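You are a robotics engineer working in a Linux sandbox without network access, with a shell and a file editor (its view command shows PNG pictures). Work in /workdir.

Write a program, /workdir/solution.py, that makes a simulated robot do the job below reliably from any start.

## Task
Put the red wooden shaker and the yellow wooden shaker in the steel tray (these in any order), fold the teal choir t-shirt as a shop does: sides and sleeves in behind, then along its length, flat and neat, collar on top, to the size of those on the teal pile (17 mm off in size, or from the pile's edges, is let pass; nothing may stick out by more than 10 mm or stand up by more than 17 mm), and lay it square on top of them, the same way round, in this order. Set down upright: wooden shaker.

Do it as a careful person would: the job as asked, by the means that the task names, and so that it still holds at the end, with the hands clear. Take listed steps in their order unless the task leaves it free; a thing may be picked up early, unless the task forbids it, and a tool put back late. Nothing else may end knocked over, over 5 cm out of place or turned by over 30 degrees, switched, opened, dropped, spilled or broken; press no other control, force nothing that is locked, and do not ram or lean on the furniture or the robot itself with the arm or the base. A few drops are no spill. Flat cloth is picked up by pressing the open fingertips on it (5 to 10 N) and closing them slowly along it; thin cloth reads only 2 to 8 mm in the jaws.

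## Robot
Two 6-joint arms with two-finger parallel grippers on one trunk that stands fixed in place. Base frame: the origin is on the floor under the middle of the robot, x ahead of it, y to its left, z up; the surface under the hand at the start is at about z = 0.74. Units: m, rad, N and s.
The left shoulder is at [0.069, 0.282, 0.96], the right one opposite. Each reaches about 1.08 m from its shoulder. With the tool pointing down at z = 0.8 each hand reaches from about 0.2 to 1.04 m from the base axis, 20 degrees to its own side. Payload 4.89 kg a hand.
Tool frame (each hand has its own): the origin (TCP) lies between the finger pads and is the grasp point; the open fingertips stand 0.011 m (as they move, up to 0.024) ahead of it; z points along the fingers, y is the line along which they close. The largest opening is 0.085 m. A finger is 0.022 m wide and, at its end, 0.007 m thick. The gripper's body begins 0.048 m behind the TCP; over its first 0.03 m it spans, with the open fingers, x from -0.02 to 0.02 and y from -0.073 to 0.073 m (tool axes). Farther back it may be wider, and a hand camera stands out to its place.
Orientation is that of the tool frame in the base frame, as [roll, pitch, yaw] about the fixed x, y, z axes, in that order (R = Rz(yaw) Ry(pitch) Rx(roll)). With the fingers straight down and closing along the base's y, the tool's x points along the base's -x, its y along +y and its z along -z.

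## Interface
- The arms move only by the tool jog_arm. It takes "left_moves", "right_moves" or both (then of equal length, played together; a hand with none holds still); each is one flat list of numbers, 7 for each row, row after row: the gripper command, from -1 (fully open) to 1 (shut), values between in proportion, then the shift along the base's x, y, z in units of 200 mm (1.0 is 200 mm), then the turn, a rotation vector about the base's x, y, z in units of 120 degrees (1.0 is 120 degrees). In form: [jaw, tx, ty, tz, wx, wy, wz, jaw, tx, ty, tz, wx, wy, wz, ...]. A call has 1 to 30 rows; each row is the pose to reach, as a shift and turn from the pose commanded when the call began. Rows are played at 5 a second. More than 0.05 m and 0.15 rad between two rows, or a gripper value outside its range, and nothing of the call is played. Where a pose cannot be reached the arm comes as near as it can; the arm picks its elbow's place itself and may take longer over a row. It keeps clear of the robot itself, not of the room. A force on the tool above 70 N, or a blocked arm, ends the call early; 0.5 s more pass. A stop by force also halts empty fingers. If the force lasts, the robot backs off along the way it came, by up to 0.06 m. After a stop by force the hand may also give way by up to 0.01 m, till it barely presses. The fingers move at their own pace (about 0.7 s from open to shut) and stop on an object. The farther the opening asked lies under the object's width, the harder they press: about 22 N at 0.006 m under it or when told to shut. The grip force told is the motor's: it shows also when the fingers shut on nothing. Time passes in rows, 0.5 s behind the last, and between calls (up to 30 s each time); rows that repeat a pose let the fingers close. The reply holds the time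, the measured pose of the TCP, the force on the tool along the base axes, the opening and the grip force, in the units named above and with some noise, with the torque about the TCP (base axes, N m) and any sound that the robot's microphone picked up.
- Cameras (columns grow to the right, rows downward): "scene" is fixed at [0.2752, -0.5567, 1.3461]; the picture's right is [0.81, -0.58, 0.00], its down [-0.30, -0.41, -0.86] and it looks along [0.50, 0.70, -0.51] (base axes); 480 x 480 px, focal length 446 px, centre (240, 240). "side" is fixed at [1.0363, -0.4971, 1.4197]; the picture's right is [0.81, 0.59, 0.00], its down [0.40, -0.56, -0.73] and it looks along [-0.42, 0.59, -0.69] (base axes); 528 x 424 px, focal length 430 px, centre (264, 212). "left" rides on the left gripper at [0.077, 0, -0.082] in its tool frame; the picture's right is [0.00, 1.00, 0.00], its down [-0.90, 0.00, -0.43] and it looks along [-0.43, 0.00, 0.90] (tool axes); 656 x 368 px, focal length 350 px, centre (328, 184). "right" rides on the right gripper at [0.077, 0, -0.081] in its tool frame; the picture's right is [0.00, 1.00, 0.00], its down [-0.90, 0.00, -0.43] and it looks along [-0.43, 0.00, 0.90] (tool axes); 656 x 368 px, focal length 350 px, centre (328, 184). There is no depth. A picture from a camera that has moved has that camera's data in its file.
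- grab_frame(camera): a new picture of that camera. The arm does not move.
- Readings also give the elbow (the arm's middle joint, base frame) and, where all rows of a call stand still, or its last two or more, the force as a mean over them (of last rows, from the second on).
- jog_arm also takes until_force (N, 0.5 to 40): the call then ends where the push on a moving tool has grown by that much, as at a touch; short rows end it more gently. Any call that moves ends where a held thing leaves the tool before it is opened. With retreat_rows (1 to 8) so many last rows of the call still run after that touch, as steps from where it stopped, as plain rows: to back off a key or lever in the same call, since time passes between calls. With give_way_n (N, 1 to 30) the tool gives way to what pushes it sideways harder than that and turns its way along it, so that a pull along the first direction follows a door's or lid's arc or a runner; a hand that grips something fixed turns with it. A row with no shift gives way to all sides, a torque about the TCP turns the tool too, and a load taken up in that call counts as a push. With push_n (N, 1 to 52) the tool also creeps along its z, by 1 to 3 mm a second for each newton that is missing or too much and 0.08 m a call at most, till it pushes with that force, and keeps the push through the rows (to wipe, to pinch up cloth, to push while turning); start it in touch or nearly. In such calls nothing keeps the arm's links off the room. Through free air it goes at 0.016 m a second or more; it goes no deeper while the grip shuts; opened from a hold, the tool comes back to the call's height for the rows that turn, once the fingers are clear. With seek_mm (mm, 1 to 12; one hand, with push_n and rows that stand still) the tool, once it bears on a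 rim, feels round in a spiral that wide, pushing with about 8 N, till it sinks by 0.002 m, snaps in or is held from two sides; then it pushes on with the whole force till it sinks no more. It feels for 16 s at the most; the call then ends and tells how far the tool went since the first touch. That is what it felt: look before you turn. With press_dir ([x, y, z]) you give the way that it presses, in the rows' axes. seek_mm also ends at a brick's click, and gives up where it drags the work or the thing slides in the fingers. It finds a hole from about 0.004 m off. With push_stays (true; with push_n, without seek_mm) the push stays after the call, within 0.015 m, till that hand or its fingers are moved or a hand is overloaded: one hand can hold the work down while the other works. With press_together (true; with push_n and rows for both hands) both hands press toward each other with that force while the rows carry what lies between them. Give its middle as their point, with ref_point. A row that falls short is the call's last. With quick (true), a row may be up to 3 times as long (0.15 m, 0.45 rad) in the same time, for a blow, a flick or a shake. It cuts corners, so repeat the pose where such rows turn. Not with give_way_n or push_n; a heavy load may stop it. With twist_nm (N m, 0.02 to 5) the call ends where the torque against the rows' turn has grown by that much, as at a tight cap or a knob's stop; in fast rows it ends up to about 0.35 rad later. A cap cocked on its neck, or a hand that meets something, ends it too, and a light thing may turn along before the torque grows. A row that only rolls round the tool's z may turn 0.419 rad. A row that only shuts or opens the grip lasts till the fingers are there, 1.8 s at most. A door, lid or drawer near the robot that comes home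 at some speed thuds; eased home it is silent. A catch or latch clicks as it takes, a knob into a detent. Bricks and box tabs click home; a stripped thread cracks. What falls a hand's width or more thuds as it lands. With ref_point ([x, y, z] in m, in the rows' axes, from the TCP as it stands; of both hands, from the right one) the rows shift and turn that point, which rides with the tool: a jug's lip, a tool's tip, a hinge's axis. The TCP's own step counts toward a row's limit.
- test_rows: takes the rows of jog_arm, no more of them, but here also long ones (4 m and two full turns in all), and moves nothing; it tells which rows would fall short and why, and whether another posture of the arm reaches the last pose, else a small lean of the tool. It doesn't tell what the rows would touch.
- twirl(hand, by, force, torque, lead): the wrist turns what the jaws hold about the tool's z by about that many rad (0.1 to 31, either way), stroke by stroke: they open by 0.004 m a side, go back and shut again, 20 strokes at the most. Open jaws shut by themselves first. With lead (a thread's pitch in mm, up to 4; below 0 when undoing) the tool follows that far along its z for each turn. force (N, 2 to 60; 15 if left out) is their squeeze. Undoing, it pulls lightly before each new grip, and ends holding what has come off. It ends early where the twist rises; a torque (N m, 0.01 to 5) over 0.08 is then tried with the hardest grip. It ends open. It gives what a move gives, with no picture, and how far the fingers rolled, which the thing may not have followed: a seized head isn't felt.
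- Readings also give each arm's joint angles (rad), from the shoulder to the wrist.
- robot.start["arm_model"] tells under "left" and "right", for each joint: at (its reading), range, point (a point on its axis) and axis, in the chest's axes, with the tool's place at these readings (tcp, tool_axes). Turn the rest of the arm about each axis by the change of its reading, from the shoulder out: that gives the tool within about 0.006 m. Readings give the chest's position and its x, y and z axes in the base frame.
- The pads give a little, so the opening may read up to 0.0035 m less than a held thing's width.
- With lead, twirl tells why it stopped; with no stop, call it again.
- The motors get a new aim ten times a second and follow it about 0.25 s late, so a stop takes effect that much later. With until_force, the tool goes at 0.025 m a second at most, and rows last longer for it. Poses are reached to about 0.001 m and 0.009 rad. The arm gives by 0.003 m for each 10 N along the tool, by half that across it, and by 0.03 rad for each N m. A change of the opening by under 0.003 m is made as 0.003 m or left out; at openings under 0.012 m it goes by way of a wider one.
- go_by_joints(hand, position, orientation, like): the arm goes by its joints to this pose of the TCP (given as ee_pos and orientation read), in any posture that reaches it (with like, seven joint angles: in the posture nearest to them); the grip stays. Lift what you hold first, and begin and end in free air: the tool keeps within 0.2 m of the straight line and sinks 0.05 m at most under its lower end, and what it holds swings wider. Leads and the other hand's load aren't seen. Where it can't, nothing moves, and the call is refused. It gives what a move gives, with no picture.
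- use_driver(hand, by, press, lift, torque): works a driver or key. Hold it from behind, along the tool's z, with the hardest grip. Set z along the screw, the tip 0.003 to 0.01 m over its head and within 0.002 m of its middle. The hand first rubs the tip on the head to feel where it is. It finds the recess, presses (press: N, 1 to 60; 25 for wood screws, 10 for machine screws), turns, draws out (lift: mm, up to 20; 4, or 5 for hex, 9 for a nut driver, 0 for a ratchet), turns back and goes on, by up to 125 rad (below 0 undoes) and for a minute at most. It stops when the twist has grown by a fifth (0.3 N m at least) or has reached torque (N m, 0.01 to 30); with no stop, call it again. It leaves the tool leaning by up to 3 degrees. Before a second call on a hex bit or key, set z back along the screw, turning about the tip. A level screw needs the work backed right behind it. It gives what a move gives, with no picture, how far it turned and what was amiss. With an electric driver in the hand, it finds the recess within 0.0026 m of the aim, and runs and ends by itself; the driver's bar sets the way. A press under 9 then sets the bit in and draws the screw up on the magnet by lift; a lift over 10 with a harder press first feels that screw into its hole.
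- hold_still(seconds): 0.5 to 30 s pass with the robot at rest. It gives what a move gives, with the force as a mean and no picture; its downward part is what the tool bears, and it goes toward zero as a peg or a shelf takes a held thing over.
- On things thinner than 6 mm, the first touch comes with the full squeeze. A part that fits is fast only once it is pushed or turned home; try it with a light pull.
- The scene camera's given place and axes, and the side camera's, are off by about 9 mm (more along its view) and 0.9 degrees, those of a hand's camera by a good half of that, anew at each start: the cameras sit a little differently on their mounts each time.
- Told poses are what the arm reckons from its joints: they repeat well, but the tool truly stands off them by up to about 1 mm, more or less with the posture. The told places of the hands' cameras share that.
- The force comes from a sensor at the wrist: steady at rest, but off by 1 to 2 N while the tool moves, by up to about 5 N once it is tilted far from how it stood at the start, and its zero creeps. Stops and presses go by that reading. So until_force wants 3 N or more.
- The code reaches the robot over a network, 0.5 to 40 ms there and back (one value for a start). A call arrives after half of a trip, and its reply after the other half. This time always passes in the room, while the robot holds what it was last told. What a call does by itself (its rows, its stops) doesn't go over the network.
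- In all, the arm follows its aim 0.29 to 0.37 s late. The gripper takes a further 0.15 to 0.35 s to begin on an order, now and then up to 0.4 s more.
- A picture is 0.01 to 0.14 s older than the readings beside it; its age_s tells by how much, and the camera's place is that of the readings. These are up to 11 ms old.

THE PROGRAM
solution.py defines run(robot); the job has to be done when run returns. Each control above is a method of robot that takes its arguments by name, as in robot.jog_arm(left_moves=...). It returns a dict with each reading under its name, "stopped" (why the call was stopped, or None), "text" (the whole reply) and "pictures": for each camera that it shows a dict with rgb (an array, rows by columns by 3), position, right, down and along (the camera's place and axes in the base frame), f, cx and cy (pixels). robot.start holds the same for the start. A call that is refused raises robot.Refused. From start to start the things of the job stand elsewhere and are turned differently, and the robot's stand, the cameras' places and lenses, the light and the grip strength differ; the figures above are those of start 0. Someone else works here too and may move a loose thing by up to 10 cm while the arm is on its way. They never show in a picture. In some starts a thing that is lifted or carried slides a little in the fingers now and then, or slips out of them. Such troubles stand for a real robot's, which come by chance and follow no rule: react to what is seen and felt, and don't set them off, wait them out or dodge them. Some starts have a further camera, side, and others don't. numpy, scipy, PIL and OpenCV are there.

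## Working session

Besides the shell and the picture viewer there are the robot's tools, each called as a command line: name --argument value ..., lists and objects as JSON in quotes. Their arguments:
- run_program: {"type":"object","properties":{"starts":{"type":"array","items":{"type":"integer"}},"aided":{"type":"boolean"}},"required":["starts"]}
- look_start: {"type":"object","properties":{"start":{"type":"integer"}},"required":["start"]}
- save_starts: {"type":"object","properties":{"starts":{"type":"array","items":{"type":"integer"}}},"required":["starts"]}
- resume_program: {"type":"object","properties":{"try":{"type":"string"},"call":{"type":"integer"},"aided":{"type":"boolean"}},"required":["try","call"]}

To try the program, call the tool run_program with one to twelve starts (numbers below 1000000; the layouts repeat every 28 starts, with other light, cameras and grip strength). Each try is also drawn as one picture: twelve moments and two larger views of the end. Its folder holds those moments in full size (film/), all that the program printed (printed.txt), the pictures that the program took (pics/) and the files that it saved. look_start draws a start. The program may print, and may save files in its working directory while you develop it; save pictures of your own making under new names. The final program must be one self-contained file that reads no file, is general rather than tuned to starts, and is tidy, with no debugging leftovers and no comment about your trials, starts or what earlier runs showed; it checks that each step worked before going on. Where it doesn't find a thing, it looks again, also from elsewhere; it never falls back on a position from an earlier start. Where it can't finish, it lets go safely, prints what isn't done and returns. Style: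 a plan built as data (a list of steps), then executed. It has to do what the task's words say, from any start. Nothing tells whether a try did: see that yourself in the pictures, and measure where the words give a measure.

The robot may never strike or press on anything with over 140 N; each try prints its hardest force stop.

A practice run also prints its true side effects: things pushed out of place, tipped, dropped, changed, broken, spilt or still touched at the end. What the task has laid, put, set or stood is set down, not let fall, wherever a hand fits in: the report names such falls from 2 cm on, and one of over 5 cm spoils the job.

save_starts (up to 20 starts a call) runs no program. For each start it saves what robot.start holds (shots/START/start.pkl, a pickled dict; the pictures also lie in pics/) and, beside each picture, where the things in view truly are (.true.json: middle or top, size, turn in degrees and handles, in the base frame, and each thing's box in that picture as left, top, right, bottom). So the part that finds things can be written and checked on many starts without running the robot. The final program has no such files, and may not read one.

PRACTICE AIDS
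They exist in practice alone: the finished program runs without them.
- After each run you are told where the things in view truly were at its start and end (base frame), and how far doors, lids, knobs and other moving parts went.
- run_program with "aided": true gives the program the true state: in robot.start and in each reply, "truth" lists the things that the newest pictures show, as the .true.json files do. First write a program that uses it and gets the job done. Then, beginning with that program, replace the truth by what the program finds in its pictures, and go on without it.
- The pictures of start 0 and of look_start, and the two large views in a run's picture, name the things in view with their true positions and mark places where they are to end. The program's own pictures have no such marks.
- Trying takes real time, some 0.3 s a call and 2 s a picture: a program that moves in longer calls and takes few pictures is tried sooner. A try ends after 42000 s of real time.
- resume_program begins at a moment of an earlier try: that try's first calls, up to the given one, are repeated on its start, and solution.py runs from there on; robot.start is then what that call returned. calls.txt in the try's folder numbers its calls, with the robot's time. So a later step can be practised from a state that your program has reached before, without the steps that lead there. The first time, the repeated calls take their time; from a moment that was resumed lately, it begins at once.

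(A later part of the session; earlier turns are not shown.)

View /workdir/dev/m.png

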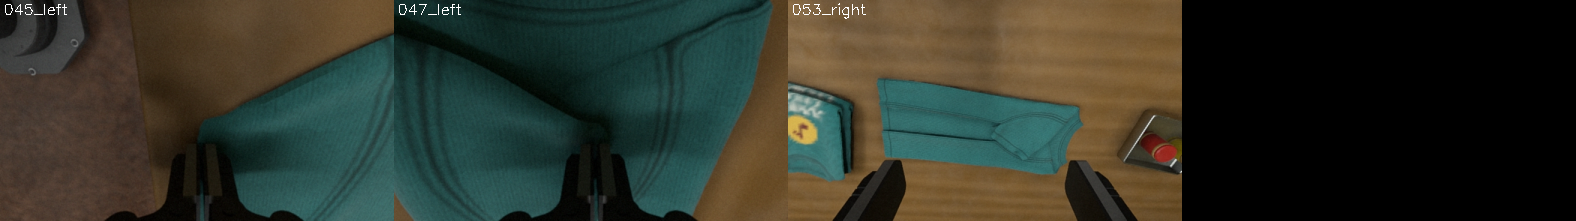

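```bash
cd /workdir; ls; ls src dev runs | head -150
```

```text
dev
pics
runs
shots
solution.py
src
start0
dev:
dbg.py
e1.py
e10.py
e11.py
e2.py
e3.py
e4.py
e5.py
e6.py
e7.py
e8.py
e9.py
k1.py
kin.py
lay.py
lib.py
lib2.py
load.py
m.png
mont.py
mounts.pkl
o.py
outl.py
st.py
summ.py
survey.py
t1.py
t10.py
t2.py
t3.py
t4.py
t5.py
t6.py
t7.py
t8.py
t9.py
tab.py
v.py
x1.py
x2.py

runs:
002_start1
004_start0
005_start0
006_start0
007_start0
008_start0
009_start0
010_start0
011_start0
012_start0
013_start0
014_start0
015_start0
015_start1
015_start10
015_start11
015_start2
015_start3
015_start4
015_start5
015_start6
015_start7
015_start8
015_start9
016_start12
016_start13
016_start14
016_start15
016_start16
016_start17
016_start18
016_start19
016_start20
016_start21
016_start22
016_start23
017_start24
017_start25
017_start26
017_start27
018_start0
018_start2
018_start24
018_start9
019_start0
019_start1
019_start13
019_start14
019_start19
019_start2
019_start23
019_start24
019_start27
019_start6
019_start8
019_start9
020_start0
020_start1
020_start10
020_start13
020_start14
020_start19
020_start2
020_start25
020_start26
020_start27
020_start3
020_start6
021_start10
021_start12
021_start13
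021_start14
021_start16
021_start18
021_start2
021_start27
021_start3
021_start4
021_start6
021_start8
022_start12
022_start16
022_start2
022_start4
022_start6

src:
a_base.py
b_see.py
c_things.py
d_arms.py
e_look.py
f_shakers.py
z_plan.py
```

```bash
cd /workdir; cat src/a_base.py src/b_see.py
```

```text
"""Puts two shakers in a tray, folds a t-shirt as a shop does and lays it on its pile."""
from dataclasses import dataclass

import cv2
import numpy as np
from scipy.optimize import brentq, least_squares, minimize
from scipy.spatial.transform import Rotation

TABLE = 0.74
HANDS = ('left', 'right')

# The shirt's left half as it lies face up: u from the hem to the collar, v to the left.
SHIRT_HALF = [(0.0, 0.166), (0.262, 0.166), (0.247, 0.205), (0.342, 0.261), (0.399, 0.16),
              (0.436, 0.067), (0.449, 0.053), (0.439, 0.038), (0.433, 0.012)]
SHIRT = np.array([(u, -v) for u, v in SHIRT_HALF] + SHIRT_HALF[::-1])
LOGO_U, LOGO_RADIUS = 0.303, 0.035
FOLDED_LENGTH, FOLDED_WIDTH, FOLDED_THICKNESS = 0.229, 0.189, 0.021
PILE_TOP = TABLE + 2 * FOLDED_THICKNESS
SHAKER_RADIUS, SHAKER_HEIGHT = 0.021, 0.06
TRAY_LENGTH, TRAY_WIDTH, TRAY_FLOOR, TRAY_RIM = 0.15, 0.13, TABLE + 0.004, TABLE + 0.03


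class Trouble(Exception):
    """A step did not go as it should."""


# ---------------------------------------------------------------- geometry

def unit(degrees):
    return np.array([np.cos(np.radians(degrees)), np.sin(np.radians(degrees))])


def azimuth(vector):
    return float(np.degrees(np.arctan2(vector[1], vector[0])))


def wrap(degrees, period=360):
    return (degrees + period / 2) % period - period / 2


def at(point, z):
    return np.array([point[0], point[1], z])


def up(height):
    return np.array([0.0, 0.0, height])


def norm(vector):
    return np.linalg.norm(vector, axis=-1)


@dataclass
class Frame:
    """A place and a heading on the table; u runs along the heading and v to its left."""
    origin: np.ndarray
    heading: float

    @property
    def axes(self):
        return np.array([unit(self.heading), unit(self.heading + 90)])

    def world(self, local):
        return self.origin + np.asarray(local, float) @ self.axes

    def local(self, world):
        return (np.asarray(world, float)[..., :2] - self.origin) @ self.axes.T

    def moved(self, u=0.0, v=0.0, turn=0.0):
        return Frame(self.world([u, v]), self.heading + turn)


def rectangle(length, width):
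    return np.array([(-1, -1), (1, -1), (1, 1), (-1, 1)]) * (length / 2, width / 2)


# ---------------------------------------------------------------- pictures

class View:
    """A hand camera's picture. The mount is how far the camera sits off its given place."""

    def __init__(self, picture, pose, opening, mount):
        self.picture = picture
        self.rgb = cv2.GaussianBlur(picture['rgb'].astype(np.float32), (0, 0), 0.8)
        self.middle = np.array([picture['cx'], picture['cy']]) - 0.5
        self.remount(mount)
        self.clear = self._clear_of_fingers(pose, opening)
        red, green, blue = cv2.split(self.rgb)
        teal = ((green - red) / (green + red + 20) > 0.07).astype(np.uint8)
        self.teal = cv2.morphologyEx(teal, cv2.MORPH_OPEN, disc(3))
        among_teal = cv2.morphologyEx(self.teal, cv2.MORPH_CLOSE, disc(25)) > 0
        pale = (blue > 0.66 * red) & (red > 1.5 * np.median(red[self.teal > 0]) if self.teal.any() else False)
        self.lettering = among_teal & pale & (red > 0.8 * green)

    def remount(self, mount):
        given = np.array([self.picture[key] for key in ('right', 'down', 'along')], float).T
        self.position = np.array(self.picture['position'], float) + given @ mount[:3]
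        self.axes = given @ Rotation.from_rotvec(mount[3:]).as_matrix()

    def pixels(self, points):
        local = (np.asarray(points, float) - self.position) @ self.axes
        return self.middle + self.picture['f'] * local[..., :2] / np.maximum(local[..., 2:], 0.01)

    def ground(self, pixels, z):
        """Where the rays through these pixels meet the level z."""
        flat = (np.asarray(pixels, float) - self.middle) / self.picture['f']
        rays = flat @ self.axes[:, :2].T + self.axes[:, 2]
        reach = (z - self.position[2]) / np.minimum(rays[..., 2], -0.01)
        return self.position[:2] + reach[..., None] * rays[..., :2]

    def sample(self, image, points):
        """The image's values at points in the room; zero outside of the picture."""
        pixels = self.pixels(points).astype(np.float32)
        rows = pixels.reshape(-1, pixels.shape[-2], 2)
        return cv2.remap(image, rows, None, cv2.INTER_LINEAR).reshape(pixels.shape[:-1] + image.shape[2:])

    def _clear_of_fingers(self, pose, opening):
        position, orientation = pose
        clear = np.zeros(self.rgb.shape[:2], np.uint8)
        clear[3:-3, 3:-3] = 1
        inner, tip = opening / 2 - 0.004, 0.026 - 0.013 * (opening / 0.085) ** 2
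        finger = [(x, y, z) for x in (-0.014, 0.014) for y, z in
                  ((inner, tip), (inner + 0.014, tip), (inner, -0.04), (inner + 0.034, -0.04))]
        for side in (-1, 1):
            corners = self.pixels(position + (np.array(finger) * (1, side, 1)) @ orientation.T)
            cv2.fillConvexPoly(clear, cv2.convexHull(corners.astype(np.int32)), 0)
        return clear

    def tints(self):
        """How much redder and how much bluer than the table top each pixel is."""
        red, green, blue = cv2.split(np.log(cv2.GaussianBlur(self.rgb, (0, 0), 1.0) + 4))
        redness, blueness = red - green, blue - green
        wood = (self.clear > 0) & (abs(redness - 0.32) < 0.14) & (abs(blueness + 0.6) < 0.25)
        if wood.sum() < 500:
            raise Trouble('the table is not in view')
        return redness - np.median(redness[wood]), blueness - np.median(blueness[wood])

    def paint(self, colour):
        redness, blueness = self.tints()
        painted = redness > 0.22 if colour == 'red' else \
            (3 * redness + blueness < -0.5) & (blueness < 0.05) & (abs(redness + 0.1) < 0.25)
        painted = cv2.morphologyEx(painted.astype(np.uint8) & self.clear, cv2.MORPH_OPEN, disc(5))
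        return cv2.morphologyEx(painted, cv2.MORPH_CLOSE, disc(13))

    def cloth(self):
        """The teal patches, with their prints filled in, as contours."""
        closed = cv2.morphologyEx(self.teal | self.lettering, cv2.MORPH_CLOSE, disc(5))
        return [contour[:, 0] for contour in outer_contours(closed) if cv2.contourArea(contour) > 1500]

    def cloth_edge(self):
        """Pixels on the cloth's visible outline, and for each a pixel just outside of it."""
        edge, outside = [np.zeros((0, 2))], [np.zeros((0, 2))]
        for contour in self.cloth():
            along = (np.roll(contour, -4, 0) - np.roll(contour, 4, 0)).astype(float)
            normal = along[:, ::-1] * (-1, 1) / np.maximum(norm(along), 1e-6)[:, None]
            seen = self.clear[contour[:, 1], contour[:, 0]] > 0
            edge.append((contour + 0.5 * normal)[seen][::2])
            outside.append((contour + 1.5 * normal)[seen][::2])
        return np.vstack(edge), np.vstack(outside)

    def outline(self, near_z, far_z=None):
        """The cloth's outline on the table. Edges that face the camera lie at near_z, others at far_z."""
        edge, outside = self.cloth_edge()
        points = self.ground(edge, near_z)
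        along = self.ground(edge + (outside - edge)[:, ::-1] * (1, -1), near_z) - points
        normals = along[:, ::-1] * (1, -1) / np.maximum(norm(along), 1e-9)[:, None]
        normals *= np.sign(np.sum(normals * (self.ground(outside, near_z) - points), axis=1))[:, None]
        if far_z is not None:
            away = np.sum(normals * (points - self.position[:2]), axis=1) > 0
            points[away] = self.ground(edge[away], far_z)
        return Outline(points, normals)

    def logos(self):
        """The rims, in pixels, of the whole yellow discs that lie on teal cloth."""
        red, green, blue = cv2.split(self.rgb)
        on_cloth = np.zeros_like(self.teal)
        cv2.drawContours(on_cloth, self.cloth(), -1, 1, cv2.FILLED)
        yellow = (on_cloth > 0) & (red > green) & (red - blue > 0.3 * red + 10)
        rims = []
        for contour in outer_contours(yellow.astype(np.uint8)):
            rim = cv2.convexHull(contour)[:, 0].astype(float)
            area = cv2.contourArea(self.ground(rim, TABLE + 0.02).astype(np.float32))
            if 0.55 < area / (np.pi * LOGO_RADIUS ** 2) < 1.4:
                rims.append(rim)
        return rims

    def logo_places(self, z):
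        return [centroid(self.ground(rim, z)) for rim in self.logos()]


def disc(size):
    return cv2.getStructuringElement(cv2.MORPH_ELLIPSE, (size, size))


def outer_contours(mask):
    return cv2.findContours(mask, cv2.RETR_EXTERNAL, cv2.CHAIN_APPROX_NONE)[0]


def centroid(polygon):
    moments = cv2.moments((polygon * 1000).astype(np.float32))
    return np.array([moments['m10'], moments['m01']]) / moments['m00'] / 1000


def edge_gaps(polygon, points, normals):
    """For each point: how far it lies outside of, and how far from, the nearest edge that faces its way."""
    along = np.roll(polygon, -1, 0) - polygon
    outward = along[:, ::-1] * (1, -1) / norm(along)[:, None]
    offsets = points[:, None] - polygon
    share = np.clip(np.sum(offsets * along, axis=2) / norm(along) ** 2, 0, 1)
    distance = norm(offsets - share[..., None] * along) + (normals @ outward.T < 0.6)
    nearest, rows = distance.argmin(axis=1), np.arange(len(points))
    return np.sum(offsets[rows, nearest] * outward[nearest], axis=1), distance[rows, nearest], outward[nearest]


@dataclass
class Outline:
    """Points along the edge of cloth, each with its outward direction."""
    points: np.ndarray
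    normals: np.ndarray

    def __add__(self, other):
        return Outline(np.vstack([self.points, other.points]), np.vstack([self.normals, other.normals]))

    def local(self, frame):
        return frame.local(self.points), self.normals @ frame.axes.T

    def fit(self, polygon, frame, gates=(0.08, 0.05, 0.03, 0.02, 0.012, 0.008, 0.008)):
        """Moves the frame till the polygon in it lies on the outline."""
        for gate in np.repeat(gates, 2):
            points, normals = self.local(frame)
            gap, distance, outward = edge_gaps(polygon, points, normals)
            weight = np.clip(1 - (distance / gate) ** 2, 0, 1)[:, None]
            lever = points[:, 0] * outward[:, 1] - points[:, 1] * outward[:, 0]
            system = np.column_stack([outward, lever]) * weight
            u, v, turn = np.linalg.solve(system.T @ system + np.diag([1, 1, 0.02]), system.T @ (gap * weight[:, 0]))
            frame = frame.moved(u, v, np.degrees(turn))
        return frame

    def cover(self, polygon, frame, within=0.008):
        """The share of the polygon's edge that the outline runs along."""
        ends = np.roll(polygon, -1, 0)
        marks = np.vstack([np.linspace(a, b, int(norm(b - a) / 0.01) + 1, endpoint=False) for a, b in zip(polygon, ends)])
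        if not len(self.points):
            return 0.0
        return float(np.mean(norm(marks[:, None] - frame.local(self.points)).min(axis=1) < within))

    def side(self, frame, start, end, gate=0.03):
        """The straight edge near the one from start to end (cloth on its left), as its two ends."""
        start, end = np.array(start, float), np.array(end, float)
        length = norm(end - start)
        edge = Frame(frame.world(start), frame.heading + azimuth(end - start))
        points, normals = self.local(edge)
        along, across = points[(points[:, 0] > 0) & (points[:, 0] < length)
                               & (abs(points[:, 1]) < gate) & (normals[:, 1] < -0.8)].T
        if len(along) < 8 or np.ptp(along) < 0.3 * length:
            raise Trouble('an edge of the cloth is not where it should be')
        line = np.array([0.0, np.median(across)])
        for scale in (0.01, 0.006, 0.004, 0.003):
            line = np.polyfit(along, across, 1, w=1 / (1 + ((across - np.polyval(line, along)) / scale) ** 2))
        return frame.local(edge.world([(s, np.polyval(line, s)) for s in (0, length)]))

    def farthest(self, frame, v, half_width, u_range):
        """How far along u the cloth reaches in the lane about v."""
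        u, across = frame.local(self.points).T
        lane = u[(abs(across - v) < half_width) & (u > u_range[0]) & (u < u_range[1])]
        if len(lane) < 2:
            raise Trouble('an end of the cloth is not where it should be')
        return float(np.sort(lane)[-2])


def find_flat_shirt(view):
    """The frame of the shirt that lies open and face up, or None."""
    outline = view.outline(TABLE + 0.003)
    fits = [outline.fit(SHIRT, Frame(logo, heading).moved(-LOGO_U))
            for logo in view.logo_places(TABLE + 0.004) for heading in range(0, 360, 45)]
    best = max(fits, key=lambda frame: outline.cover(SHIRT, frame), default=None)
    return best if best and outline.cover(SHIRT, best) > 0.5 else None


def calibrate(views, shirt):
    """The camera's mount error and the shirt's frame that make all views of the flat shirt agree."""
    edges = [view.cloth_edge()[0] for view in views]
    normals = np.vstack([view.outline(TABLE + 0.003).normals for view in views]) @ shirt.axes.T
    spread = np.array([0.005] * 3 + [0.01] * 3 + [0.05, 0.05, 10])

    def seen(guess):
        for view in views:
            view.remount(guess[:6])
        points = np.vstack([view.ground(edge, TABLE + 0.003) for view, edge in zip(views, edges)])
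        return shirt.moved(*guess[6:]).local(points)

    guess = np.zeros(9)
    for gate in (0.03, 0.03, 0.02, 0.012, 0.008, 0.006, 0.006):
        points = seen(guess)
        gap, distance, outward = edge_gaps(SHIRT, points, normals)
        weight = np.clip(1 - (distance / gate) ** 2, 0, 1) / 0.004
        slopes = np.column_stack([np.sum((seen(guess + 0.01 * step) - points) * outward, axis=1) / 0.01
                                  for step in np.diag(spread)]) * weight[:, None]
        guess -= spread * np.linalg.solve(slopes.T @ slopes + np.eye(9), slopes.T @ (gap * weight) + guess / spread)
    seen(guess)
    return guess[:6], shirt.moved(*guess[6:])
```

```bash
cd /workdir; cat src/d_arms.py src/e_look.py src/z_plan.py
```

```text
# ---------------------------------------------------------------- arms

TIPS_AHEAD = 0.024
WIDE_OPEN, SHUT = 0.085, 0.0
ARM_BASES = {'left': np.array([0.06, 0.42, 0.96]), 'right': np.array([0.06, -0.42, 0.96])}
LONGEST_STRETCH = 0.803
UPRIGHT = np.zeros(2)
DOWN = [0, 0, -1]


@dataclass
class Aim:
    """A goal for a hand; what is left out stays as it is.

    The tip is where the shut fingers end. The lean is in degrees and points the way that the fingers do.
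    """
    tip: np.ndarray = None
    yaw: float = None
    lean: np.ndarray = None
    opening: float = None

    def after(self, state):
        parts = zip((self.tip, self.yaw, self.lean, self.opening), np.split(state, [3, 4, 6]))
        return np.hstack([old if new is None else new for new, old in parts]).astype(float)


def tool(yaw, lean):
    """The tool's axes: fingers down and turned by the yaw, then leaned."""
    leaned = Rotation.from_rotvec(np.radians([lean[1], -lean[0], 0])) * Rotation.from_rotvec([0, 0, np.radians(yaw)])
    return leaned.as_matrix() @ np.diag([-1.0, 1.0, -1.0])


def outward(hand, point):
    return azimuth(np.asarray(point)[:2] - ARM_BASES[hand][:2])


def stretch(hand, tip, yaw, lean):
    """How far the wrist is from the shoulder when the hand is there."""
    side, along = (1 if hand == 'right' else -1), tool(yaw, lean)[:, 2]
    wrist = tip - (TIPS_AHEAD + 0.242) * along - ARM_BASES[hand]
    swing = azimuth(wrist) - side * np.degrees(np.arcsin(min(1, 0.134 / norm(wrist[:2]))))
    across = at(unit(swing + 90), 0)
    link = np.cross(along, across)
    return norm(wrist - 0.1 * link / norm(link) - side * 0.134 * across)


def reaching(hand, state):
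    """The TCP's position and axes for a state, with the tool leaned outward as far as the arm needs."""
    tip, yaw, lean = state[:3], state[3], state[4:6]
    way = unit(outward(hand, tip))
    if stretch(hand, tip, yaw, lean) > LONGEST_STRETCH:
        if stretch(hand, tip, yaw, lean + 45 * way) > LONGEST_STRETCH:
            raise Trouble(f'the {hand} hand cannot reach {tip.round(2)}')
        lean = lean + way * brentq(lambda more: stretch(hand, tip, yaw, lean + more * way) - LONGEST_STRETCH, 0, 45)
    axes = tool(yaw, lean)
    return tip - TIPS_AHEAD * axes[:, 2], axes


def step_between(pose, other):
    return other[0] - pose[0], Rotation.from_matrix(other[1] @ pose[1].T).as_rotvec()


class Arms:
    """Moves the hands through aims, and takes pictures with their cameras."""

    def __init__(self, robot):
        self.robot = robot
        self.reading = robot.start
        self.openings = {hand: min(self.width(hand), WIDE_OPEN) for hand in HANDS}
        self.mounts = {hand: np.zeros(6) for hand in HANDS}

    def width(self, hand):
        return self.reading[f'{hand}_width']

    def pose(self, hand):
        return (np.array(self.reading[f'{hand}_ee_pos']),
                Rotation.from_euler('xyz', self.reading[f'{hand}_orientation']).as_matrix())

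    def tip(self, hand):
        position, axes = self.pose(hand)
        return position + TIPS_AHEAD * axes[:, 2]

    def state(self, hand):
        """The hand's tip, yaw, lean and opening, as one vector."""
        tip, axes = self.tip(hand), self.pose(hand)[1]
        lean = np.degrees(np.arccos(np.clip(-axes[2, 2], -1, 1))) * unit(azimuth(axes[:, 2]))
        yaw = azimuth((tool(0, lean) @ tool(0, UPRIGHT).T).T @ -axes[:, 0])
        return np.hstack([tip, outward(hand, tip) + wrap(yaw - outward(hand, tip)), lean, self.openings[hand]])

    def look(self, hand):
        picture = self.robot.grab_frame(camera=hand)['pictures'][hand]
        return View(picture, self.pose(hand), self.width(hand), self.mounts[hand])

    def move(self, ways, speed=0.24, **options):
        """Takes each hand through its aims, in step with the other. Tells whether a touch ended the move."""
        states = {hand: self.state(hand) for hand in ways}
        tracks = {hand: [] for hand in ways}
        for index in range(max(len(way) for way in ways.values())):
            goals = {hand: way[min(index, len(way) - 1)].after(states[hand]) for hand, way in ways.items()}
            for hand, rows in self._leg(states, goals, speed).items():
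                tracks[hand] += rows
            states = goals
        calls = np.array_split(np.arange(len(rows := next(iter(tracks.values())))), -(-len(rows) // 30))
        return any(self._play({hand: [track[i] for i in call] for hand, track in tracks.items()}, options)
                   for call in calls)

    def grip(self, **openings):
        self.move({hand: [Aim(opening=opening)] for hand, opening in openings.items()})

    def shift(self, hands, offset, **options):
        return self.move({hand: [Aim(self.tip(hand) + offset)] for hand in hands}, **options)

    @staticmethod
    def _leg(states, goals, speed):
        """The fewest rows that lead from the states to the goals within the speed and the rows' limits."""
        count = 1
        while True:
            shares = np.linspace(0, 1, count + 1)[:, None]
            path = {hand: states[hand] + shares * (goals[hand] - states[hand]) for hand in states}
            poses = {hand: [reaching(hand, state) for state in path[hand]] for hand in states}
            steps = [step_between(*pair) for line in poses.values() for pair in zip(line, line[1:])]
            excess = max(max(norm(shift) * 5 / speed, norm(turn) / 0.135) for shift, turn in steps)
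            if excess < 1.001:
                return {hand: list(zip(poses[hand], path[hand][:, 6]))[1:] for hand in states}
            count = max(count + 1, int(count * excess))

    def _play(self, tracks, options):
        moves = {}
        for hand, track in tracks.items():
            rows = [(1 - 2 * opening / WIDE_OPEN, *step_between(self.pose(hand), pose)) for pose, opening in track]
            moves[f'{hand}_moves'] = [float(value) for jaw, shift, turn in rows for value in
                                      (np.clip(jaw, -1, 1), *(shift / 0.2), *(turn / np.radians(120)))]
            self.openings[hand] = track[-1][1]
        try:
            self.reading = self.robot.jog_arm(**moves, **options)
        except self.robot.Refused as refusal:
            raise Trouble(f'a move was refused: {refusal}')
        stopped = self.reading['stopped']
        if stopped and 'until_force' in options and 'as was asked' in stopped:
            return True
        if stopped:
            raise Trouble(stopped)
        for hand, track in tracks.items():
            if norm(step_between(self.pose(hand), track[-1][0])[0][:2 if 'push_n' in options else 3]) > 0.012:
                raise Trouble(f'the {hand} hand fell short of its aim')
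        return False


# ---------------------------------------------------------------- looking around

@dataclass
class Job:
    """The arms, and what is known of the scene."""
    arms: Arms
    table_edge: float = None
    shirt: Frame = None
    shirt_side: float = None
    pile: Frame = None
    tray: Frame = None
    shakers: dict = None


def vantage(point, height, yaw=0.0):
    """An aim that puts the camera at that height over the table, with the point well inside its picture."""
    tip = np.asarray(point)[:2] - (0.45 * height - 0.077) * unit(yaw)
    return Aim(at(tip, TABLE + height - 0.106), yaw, UPRIGHT, WIDE_OPEN)


def vantages(point, height, yaw=0.0):
    """A vantage of the point, then further ones around it."""
    offsets = [(0, 0, 0), (0, -0.08, -25), (0, 0.08, 25), (-0.1, 0, 0), (0.08, 0, 0), (0, -0.18, 0), (0, 0.18, 0)]
    return [vantage(np.asarray(point)[:2] + (x, y), height, yaw + turn) for x, y, turn in offsets]


def search(arms, hand, aims, find, what):
    """Looks from one aim after the other till the thing is found."""
    for aim in aims:
        try:
            arms.move({hand: [aim]})
            found = find(arms.look(hand))
        except Trouble:
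            continue
        if found is not None:
            return found
    raise Trouble(f'{what} was not found')


def park(arms, hand):
    """Draws a hand up and back to its own side, out of the other's way."""
    side = 1 if hand == 'left' else -1
    arms.move({hand: [Aim(at(arms.tip(hand), max(arms.tip(hand)[2], 0.9))),
                      Aim(np.array([0.55, side * 0.36, 0.98]), 0, UPRIGHT)]})


def find_shirt(job, hand):
    """Finds the open shirt, and tunes the hand's camera on its outline."""
    arms, views = job.arms, []

    def sight(view):
        views.append(view)
        return find_flat_shirt(view)

    middle = job.shirt.world([0.15, 0]) if job.shirt else (0.76, -0.23)
    shirt = search(arms, hand, vantages(middle, 0.47 if hand == 'right' else 0.4), sight, 'the shirt')
    arms.move({hand: [vantage(shirt.world([0.2, -0.02]), 0.31, -80)]})
    arms.mounts[hand], job.shirt = calibrate([views[-1], arms.look(hand)], shirt)
    return views[-1]


def survey(job):
    arms = job.arms
    park(arms, 'left')
    job.table_edge = find_table_edge(find_shirt(job, 'right')) or search(
        arms, 'right', vantages(job.shirt.origin, 0.35), find_table_edge, "the table's edge")
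    park(arms, 'right')
    find_shirt(job, 'left')
    job.shirt_side = job.shirt.world(SHIRT[-1])[1]


# ---------------------------------------------------------------- the plan

@dataclass
class Step:
    """An action, tried till the check holds. Without a check, it is done once it ends without trouble."""
    name: str
    action: callable
    check: callable = None
    tries: int = 3


def let_go(arms):
    """Sets down whatever a hand still holds, opens both hands and lifts them clear."""
    for hand in HANDS:
        try:
            if arms.openings[hand] == SHUT:
                arms.grip(**{hand: SHUT})
                if arms.width(hand) > 0.001:
                    arms.move({hand: [Aim(at(arms.tip(hand), TABLE))]}, until_force=4)
                arms.grip(**{hand: min(arms.width(hand) + 0.025, WIDE_OPEN)})
            if arms.tip(hand)[2] < 0.89:
                arms.move({hand: [Aim(at(arms.tip(hand), 0.9))]}, speed=0.15)
        except Trouble as trouble:
            print(f'While letting go: {trouble}')


def carry_out(step, job):
    for tried in range(step.tries + 1):
        try:
            if step.check and step.check(job):
                return True
            if tried < step.tries:
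                step.action(job)
                if not step.check:
                    return True
        except Trouble as trouble:
            print(f'{step.name}: {trouble}')
            let_go(job.arms)
    return False


PLAN = [
    Step('look the table over', survey),
    Step('put the shakers in the tray', put_shaker_in_tray, lambda job: count_shakers_in_tray(job) == 2, tries=10),
]


def run(robot):
    job = Job(Arms(robot))
    for index, step in enumerate(PLAN):
        if not carry_out(step, job):
            print('Not done:', '; '.join(step.name for step in PLAN[index:]))
            return
    print('The job is done.')
```

```bash
cd /workdir; cat src/c_things.py src/f_shakers.py
```

```text
def grid(middle, half, step, z):
    """A square of points at one level; rows run along x and columns along y."""
    steps = np.arange(-half, half + step / 2, step)
    return np.stack(np.broadcast_arrays(middle[0] + steps[:, None], middle[1] + steps, z), axis=-1)


def find_table_edge(view):
    """The x at which the floor gives way to the table's near edge, or None."""
    redness, blueness = view.tints()
    points = grid(view.position[:2] + (0.12, 0), 0.2, 0.002, TABLE)
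    seen = view.sample(view.clear, points) > 0
    floor = seen & (view.sample(blueness, points) > 0.13) & (view.sample(redness, points) > -0.12)
    top = seen & ~floor
    steps = [floor[row - 5:row].mean() * top[row:row + 5].mean() for row in range(5, len(points) - 5)]
    return float(points[5 + int(np.argmax(steps)), 0, 0] - 0.001) if max(steps) > 0.25 else None


def find_tray(view):
    """The frame of the tray's rim, with u along its length, or None."""
    redness, blueness = view.tints()
    seen = ((cv2.dilate(view.paint('red') | view.paint('yellow'), disc(5)) == 0) & (view.clear > 0)).astype(np.float32)
    steel = cv2.GaussianBlur(np.where((redness > -0.45) & (blueness > 0.17), seen, -seen), (0, 0), 1.5)
    cells = grid((0, 0), 0.1, 0.003, 0).reshape(-1, 3)[:, :2]
    outside = (abs(cells) - (TRAY_LENGTH / 2, TRAY_WIDTH / 2)).max(axis=1)
    inside, around = cells[outside < 0], cells[abs(outside - 0.01) < 0.01]

    def mean(image, part, guess):
        places = Frame(guess[:2], 1000 * guess[2]).world(part)
        return view.sample(image, np.column_stack([places, np.full(len(places), TRAY_RIM)])).mean()

    def mismatch(guess):
        return mean(steel, around, guess) - mean(steel, inside, guess)

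    points = grid(view.position[:2], 0.5, 0.005, TRAY_RIM)
    level = view.sample(steel, points)
    blobs = cv2.blur(level, (22, 22)) - 0.9 * cv2.blur(level, (44, 44))
    middle = points[np.unravel_index(blobs.argmax(), blobs.shape)][:2]
    starts = sorted((np.array([*middle, heading / 1000]) for heading in range(0, 180, 15)), key=mismatch)
    best = min((minimize(mismatch, start, method='Nelder-Mead',
                         options=dict(initial_simplex=start + np.eye(4, 3) * 0.012, xatol=2e-4, fatol=1e-3))
                for start in starts[:4]), key=lambda result: result.fun).x
    plain = all(mean(seen, part, best) > 0.55 and sign * mean(steel, part, best) > 0.55 * mean(seen, part, best)
                for part, sign in ((inside, 1), (around, -1)))
    return Frame(best[:2], wrap(1000 * best[2], 180)) if plain else None


@dataclass
class Shaker:
    """Where a shaker is; the axis is its heading if it lies on its side, else None."""
    place: np.ndarray
    axis: float = None
    misfit: float = 0.0

    def rims(self):
        """Points round both ends of its painted part."""
        ring = 0.02 * unit(np.arange(0, 360, 15)).T
        if self.axis is None:
            return np.array([at(self.place + point, TABLE + z) for point in ring for z in (0.012, SHAKER_HEIGHT)])
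        frame = Frame(self.place, self.axis)
        return np.array([at(frame.world([u, v]), TABLE + SHAKER_RADIUS + z) for v, z in ring for u in (-0.029, 0.029)])


def fit_shaker(view, pixels):
    """The standing or lying cylinder that best explains a silhouette."""
    ways = unit(np.arange(0, 360, 15))
    extents = (pixels @ ways).max(axis=0)
    start = view.ground(pixels.mean(axis=0), TABLE + 0.03)

    def misfit(guess):
        rims = Shaker(guess[:2], *(1000 * guess[2:])).rims()
        return ((view.pixels(rims) @ ways).max(axis=0) - extents) * norm(rims[0] - view.position) / view.picture['f']

    fits = [least_squares(misfit, np.array([*start, *axis]), loss='soft_l1', f_scale=0.002, diff_step=1e-3)
            for axis in ([], [0.03], [0.09], [0.15])]
    best = min(fits, key=lambda fit: fit.cost * (1 if len(fit.x) == 2 else 1.5))
    return Shaker(best.x[:2], *(1000 * best.x[2:]), misfit=float(np.median(abs(best.fun))))


def find_shaker(view, colour):
    """The shaker of that colour, or None. The shirts' yellow logos are passed over."""
    centimetre = disc(int(0.005 * view.picture['f'] / (view.position[2] - TRAY_RIM)) * 2 + 1)
    painted = cv2.morphologyEx(view.paint(colour), cv2.MORPH_CLOSE, centimetre)
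    cv2.drawContours(painted, outer_contours(painted), -1, 1, cv2.FILLED)
    contours = outer_contours(cv2.morphologyEx(painted, cv2.MORPH_OPEN, centimetre))
    around_fingers = cv2.erode(view.clear, disc(7))
    fits = []
    for contour in contours:
        pixels = cv2.convexHull(contour)[:, 0]
        area = cv2.contourArea(view.ground(pixels, TABLE + 0.04).astype(np.float32))
        whole = around_fingers[pixels[:, 1], pixels[:, 0]].all()
        if whole and 0.0008 < area < 0.008 and not on_teal(view, pixels):
            fits.append(fit_shaker(view, pixels.astype(float)))
    return min((fit for fit in fits if fit.misfit < 0.003), key=lambda fit: fit.misfit, default=None)


def on_teal(view, pixels):
    """Whether a patch is a print: as wide as the logo, and with teal nearly all round it."""
    middle = pixels.mean(axis=0)
    ring = np.clip(middle + 1.25 * (pixels - middle), 0, np.array(view.teal.shape[::-1]) - 1).astype(int)
    width = min(cv2.minAreaRect(view.ground(pixels, TABLE + 0.01).astype(np.float32))[1])
    return view.teal[ring[:, 1], ring[:, 0]].mean() > 0.6 and width > 0.057


# ---------------------------------------------------------------- the shakers

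SHAKER_COLOURS = ('red', 'yellow')
SHAKER_TOP = TRAY_FLOOR + SHAKER_HEIGHT
TRAY_SLOTS = rectangle(0.05, 0.05)


def outside_of(tray, points):
    """How far points lie outside of the tray's rim; below zero within it."""
    beyond = abs(tray.local(points)) - (TRAY_LENGTH / 2, TRAY_WIDTH / 2)
    return np.where(beyond.max(axis=-1) > 0, norm(np.maximum(beyond, 0)), beyond.max(axis=-1))


def stands_in(tray, shaker):
    return shaker.axis is None and outside_of(tray, shaker.place) < -0.008


def look_closely(arms, colour, shaker):
    return search(arms, 'left', vantages(shaker.place, 0.24), lambda view: find_shaker(view, colour),
                  f'the {colour} shaker')


def count_shakers_in_tray(job):
    """Looks for the tray and for both shakers, and tells how many of them stand in it."""
    arms, found = job.arms, {}
    middle = np.array([job.table_edge + 0.17, job.shirt_side + 0.17])

    def aims():
        yield vantage(middle, 0.42)
        if found.get('tray'):
            yield from vantages(found['tray'].origin, 0.28)[:3]
        yield from vantages(middle, 0.42)[1:]

    def gather(view):
        found['tray'] = found.get('tray') or find_tray(view)
        for colour in SHAKER_COLOURS:
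            shaker = found.get(colour) or find_shaker(view, colour)
            on_table = shaker and shaker.place[0] > job.table_edge and shaker.place[1] < middle[1] + 0.3
            found[colour] = shaker if on_table else None
        return found if all(found.values()) else None

    search(arms, 'left', aims(), gather, 'the tray or a shaker')
    job.tray = found.pop('tray')
    job.shakers = {colour: shaker if shaker.axis is None and outside_of(job.tray, shaker.place) > 0.03
                   else look_closely(arms, colour, shaker) for colour, shaker in found.items()}
    return sum(stands_in(job.tray, shaker) for shaker in job.shakers.values())


def stance(hand, point, yaw, top=TABLE + 0.035):
    """The least lean along the yaw with which the hand reaches the point, from the table up to top."""
    for lean in range(0, 36):
        if all(stretch(hand, at(point, z), yaw, lean * unit(yaw)) <= LONGEST_STRETCH for z in (TABLE, top)):
            return lean
    return np.inf


def roomiest_yaw(job, shaker, other):
    """The yaw at which the open fingers have most room between the tray's wall and the other shaker."""
    ahead = outward('left', shaker.place)
    turns = range(0, 180, 15) if shaker.axis is None else (shaker.axis - ahead, shaker.axis - ahead + 90)

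    def merit(turn):
        fingers = shaker.place + np.outer([-0.045, 0.045], unit(ahead + turn + 90))
        room = min(*abs(outside_of(job.tray, fingers)), *(norm(fingers - other.place) - 0.04), 0.02)
        return room - (1e-5 * abs(turn) if shaker.axis is None else 0.008 * abs(np.sin(np.radians(ahead + turn - shaker.axis))))

    return ahead + max((wrap(turn, 180) for turn in turns), key=merit)


def take_shaker(arms, colour, shaker, yaw, lean):
    """Closes the left hand round a shaker after a last look from just above. Gives the tip's offset from it."""
    along = tool(yaw, lean * unit(yaw))[:, 2]
    offset = up(TABLE + (0.038 if shaker.axis is None else SHAKER_RADIUS + 0.004)) + TIPS_AHEAD * along
    for _ in range(3):
        arms.move({'left': [Aim(at(shaker.place, 0) + offset - 0.09 * along, yaw, lean * unit(yaw), WIDE_OPEN)]})
        seen = find_shaker(arms.look('left'), colour)
        if seen is None or (seen.axis is None) != (shaker.axis is None):
            break
        shift, shaker.place = norm(seen.place - shaker.place), seen.place
        if shift < 0.012:
            tip = at(shaker.place, 0) + offset
            arms.move({'left': [Aim(tip - 0.07 * along, opening=0.076)]})
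            if arms.move({'left': [Aim(tip)]}, until_force=6):
                raise Trouble(f'something is in the way of the grip on the {colour} shaker')
            arms.grip(left=SHUT)
            if arms.width('left') < SHAKER_RADIUS:
                break
            return offset
    raise Trouble(f'the {colour} shaker is not where it was')


def foot_row(view, colour):
    """The row of the picture in which the held shaker ends: it tells how low the shaker hangs."""
    rows = np.flatnonzero(view.paint(colour)[:, int(view.middle[0])])
    return rows[0] if len(rows) else np.inf


def set_down(arms, tip):
    """Lowers the left hand till what it holds touches. Tells whether it did so at about the tip's height."""
    touched = arms.move({'left': [Aim(tip - up(0.012))]}, until_force=4)
    return touched and arms.tip('left')[2] < tip[2] + 0.018


def release_shaker(arms):
    arms.grip(left=min(arms.width('left') + 0.014, WIDE_OPEN))
    arms.move({'left': [Aim(arms.tip('left') + up(0.08))]}, speed=0.15)


def move_shaker(job, colour, other, place, floor, new_yaw):
    """Takes a shaker to a place, on its feet if it stood and else on its side along the new yaw.

    It travels just clear of what is in its way. If it slides in the fingers, or finds no footing, it goes back.
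    """
    arms, shaker = job.arms, job.shakers[colour]
    yaw = roomiest_yaw(job, shaker, other)
    if shaker.axis is not None:
        new_yaw += wrap(yaw - shaker.axis, 180)
    lean = min(stance('left', place, new_yaw, top=0.85), 30)
    offset = take_shaker(arms, colour, shaker, yaw, lean)
    row = foot_row(arms.look('left'), colour)
    start, end = arms.tip('left'), at(place + norm(offset[:2]) * unit(new_yaw), offset[2] + floor - TABLE)
    way = np.linspace(start, end, 30)[:, :2]
    obstacle = SHAKER_TOP if norm(way - other.place).min() < 0.058 else TRAY_RIM
    z = offset[2] + obstacle + 0.015 - TABLE
    before_rim = way[max(np.argmax(outside_of(job.tray, way) < 0.035) - 1, 0)]
    arms.move({'left': [Aim(at(start, z)), Aim(at(before_rim, z), new_yaw, lean * unit(new_yaw))]}, speed=0.12)
    if shaker.axis is not None or abs(foot_row(arms.look('left'), colour) - row) < 10:
        arms.move({'left': [Aim(at(end, z))]}, speed=0.12)
        if set_down(arms, end):
            return release_shaker(arms)
    arms.move({'left': [Aim(at(arms.tip('left'), z)), Aim(at(start, z), yaw, lean * unit(yaw))]}, speed=0.12)
    set_down(arms, start)
    release_shaker(arms)
    raise Trouble(f'the {colour} shaker was put back')


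def stand_up(job, colour, other):
    """Lays a fallen shaker on a free spot, takes it there from a slant, and tips it onto its end."""
    arms, yaw = job.arms, 45
    spot = np.array([job.table_edge + 0.11, job.tray.origin[1] + 0.13])
    move_shaker(job, colour, other, spot, TABLE, yaw)
    shaker = look_closely(arms, colour, Shaker(spot))
    if shaker.axis is None:
        return
    yaw += wrap(shaker.axis - yaw, 180)
    take_shaker(arms, colour, shaker, yaw, -55)
    end = at(shaker.place, TABLE + SHAKER_HEIGHT / 2) + TIPS_AHEAD * tool(yaw, 35 * unit(yaw))[:, 2]
    arms.move({'left': [Aim(arms.tip('left') + up(0.025)), Aim(end + up(0.02), yaw, 35 * unit(yaw))]}, speed=0.12)
    set_down(arms, end)
    release_shaker(arms)


def put_shaker_in_tray(job):
    """Deals with the next shaker: standing ones go first, and of those the one nearest to the tray."""
    tray = job.tray
    colour, other = sorted(job.shakers, key=lambda colour: (
        stands_in(tray, job.shakers[colour]), job.shakers[colour].axis is not None,
        norm(job.shakers[colour].place - tray.origin)))
    other = job.shakers[other]
    if job.shakers[colour].axis is not None:
        return stand_up(job, colour, other)
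    slot = max(tray.world(TRAY_SLOTS), key=lambda slot: norm(slot - other.place))
    ahead = outward('left', slot)
    move_shaker(job, colour, other, slot, TRAY_FLOOR, ahead + wrap(tray.heading - ahead, 90))
```

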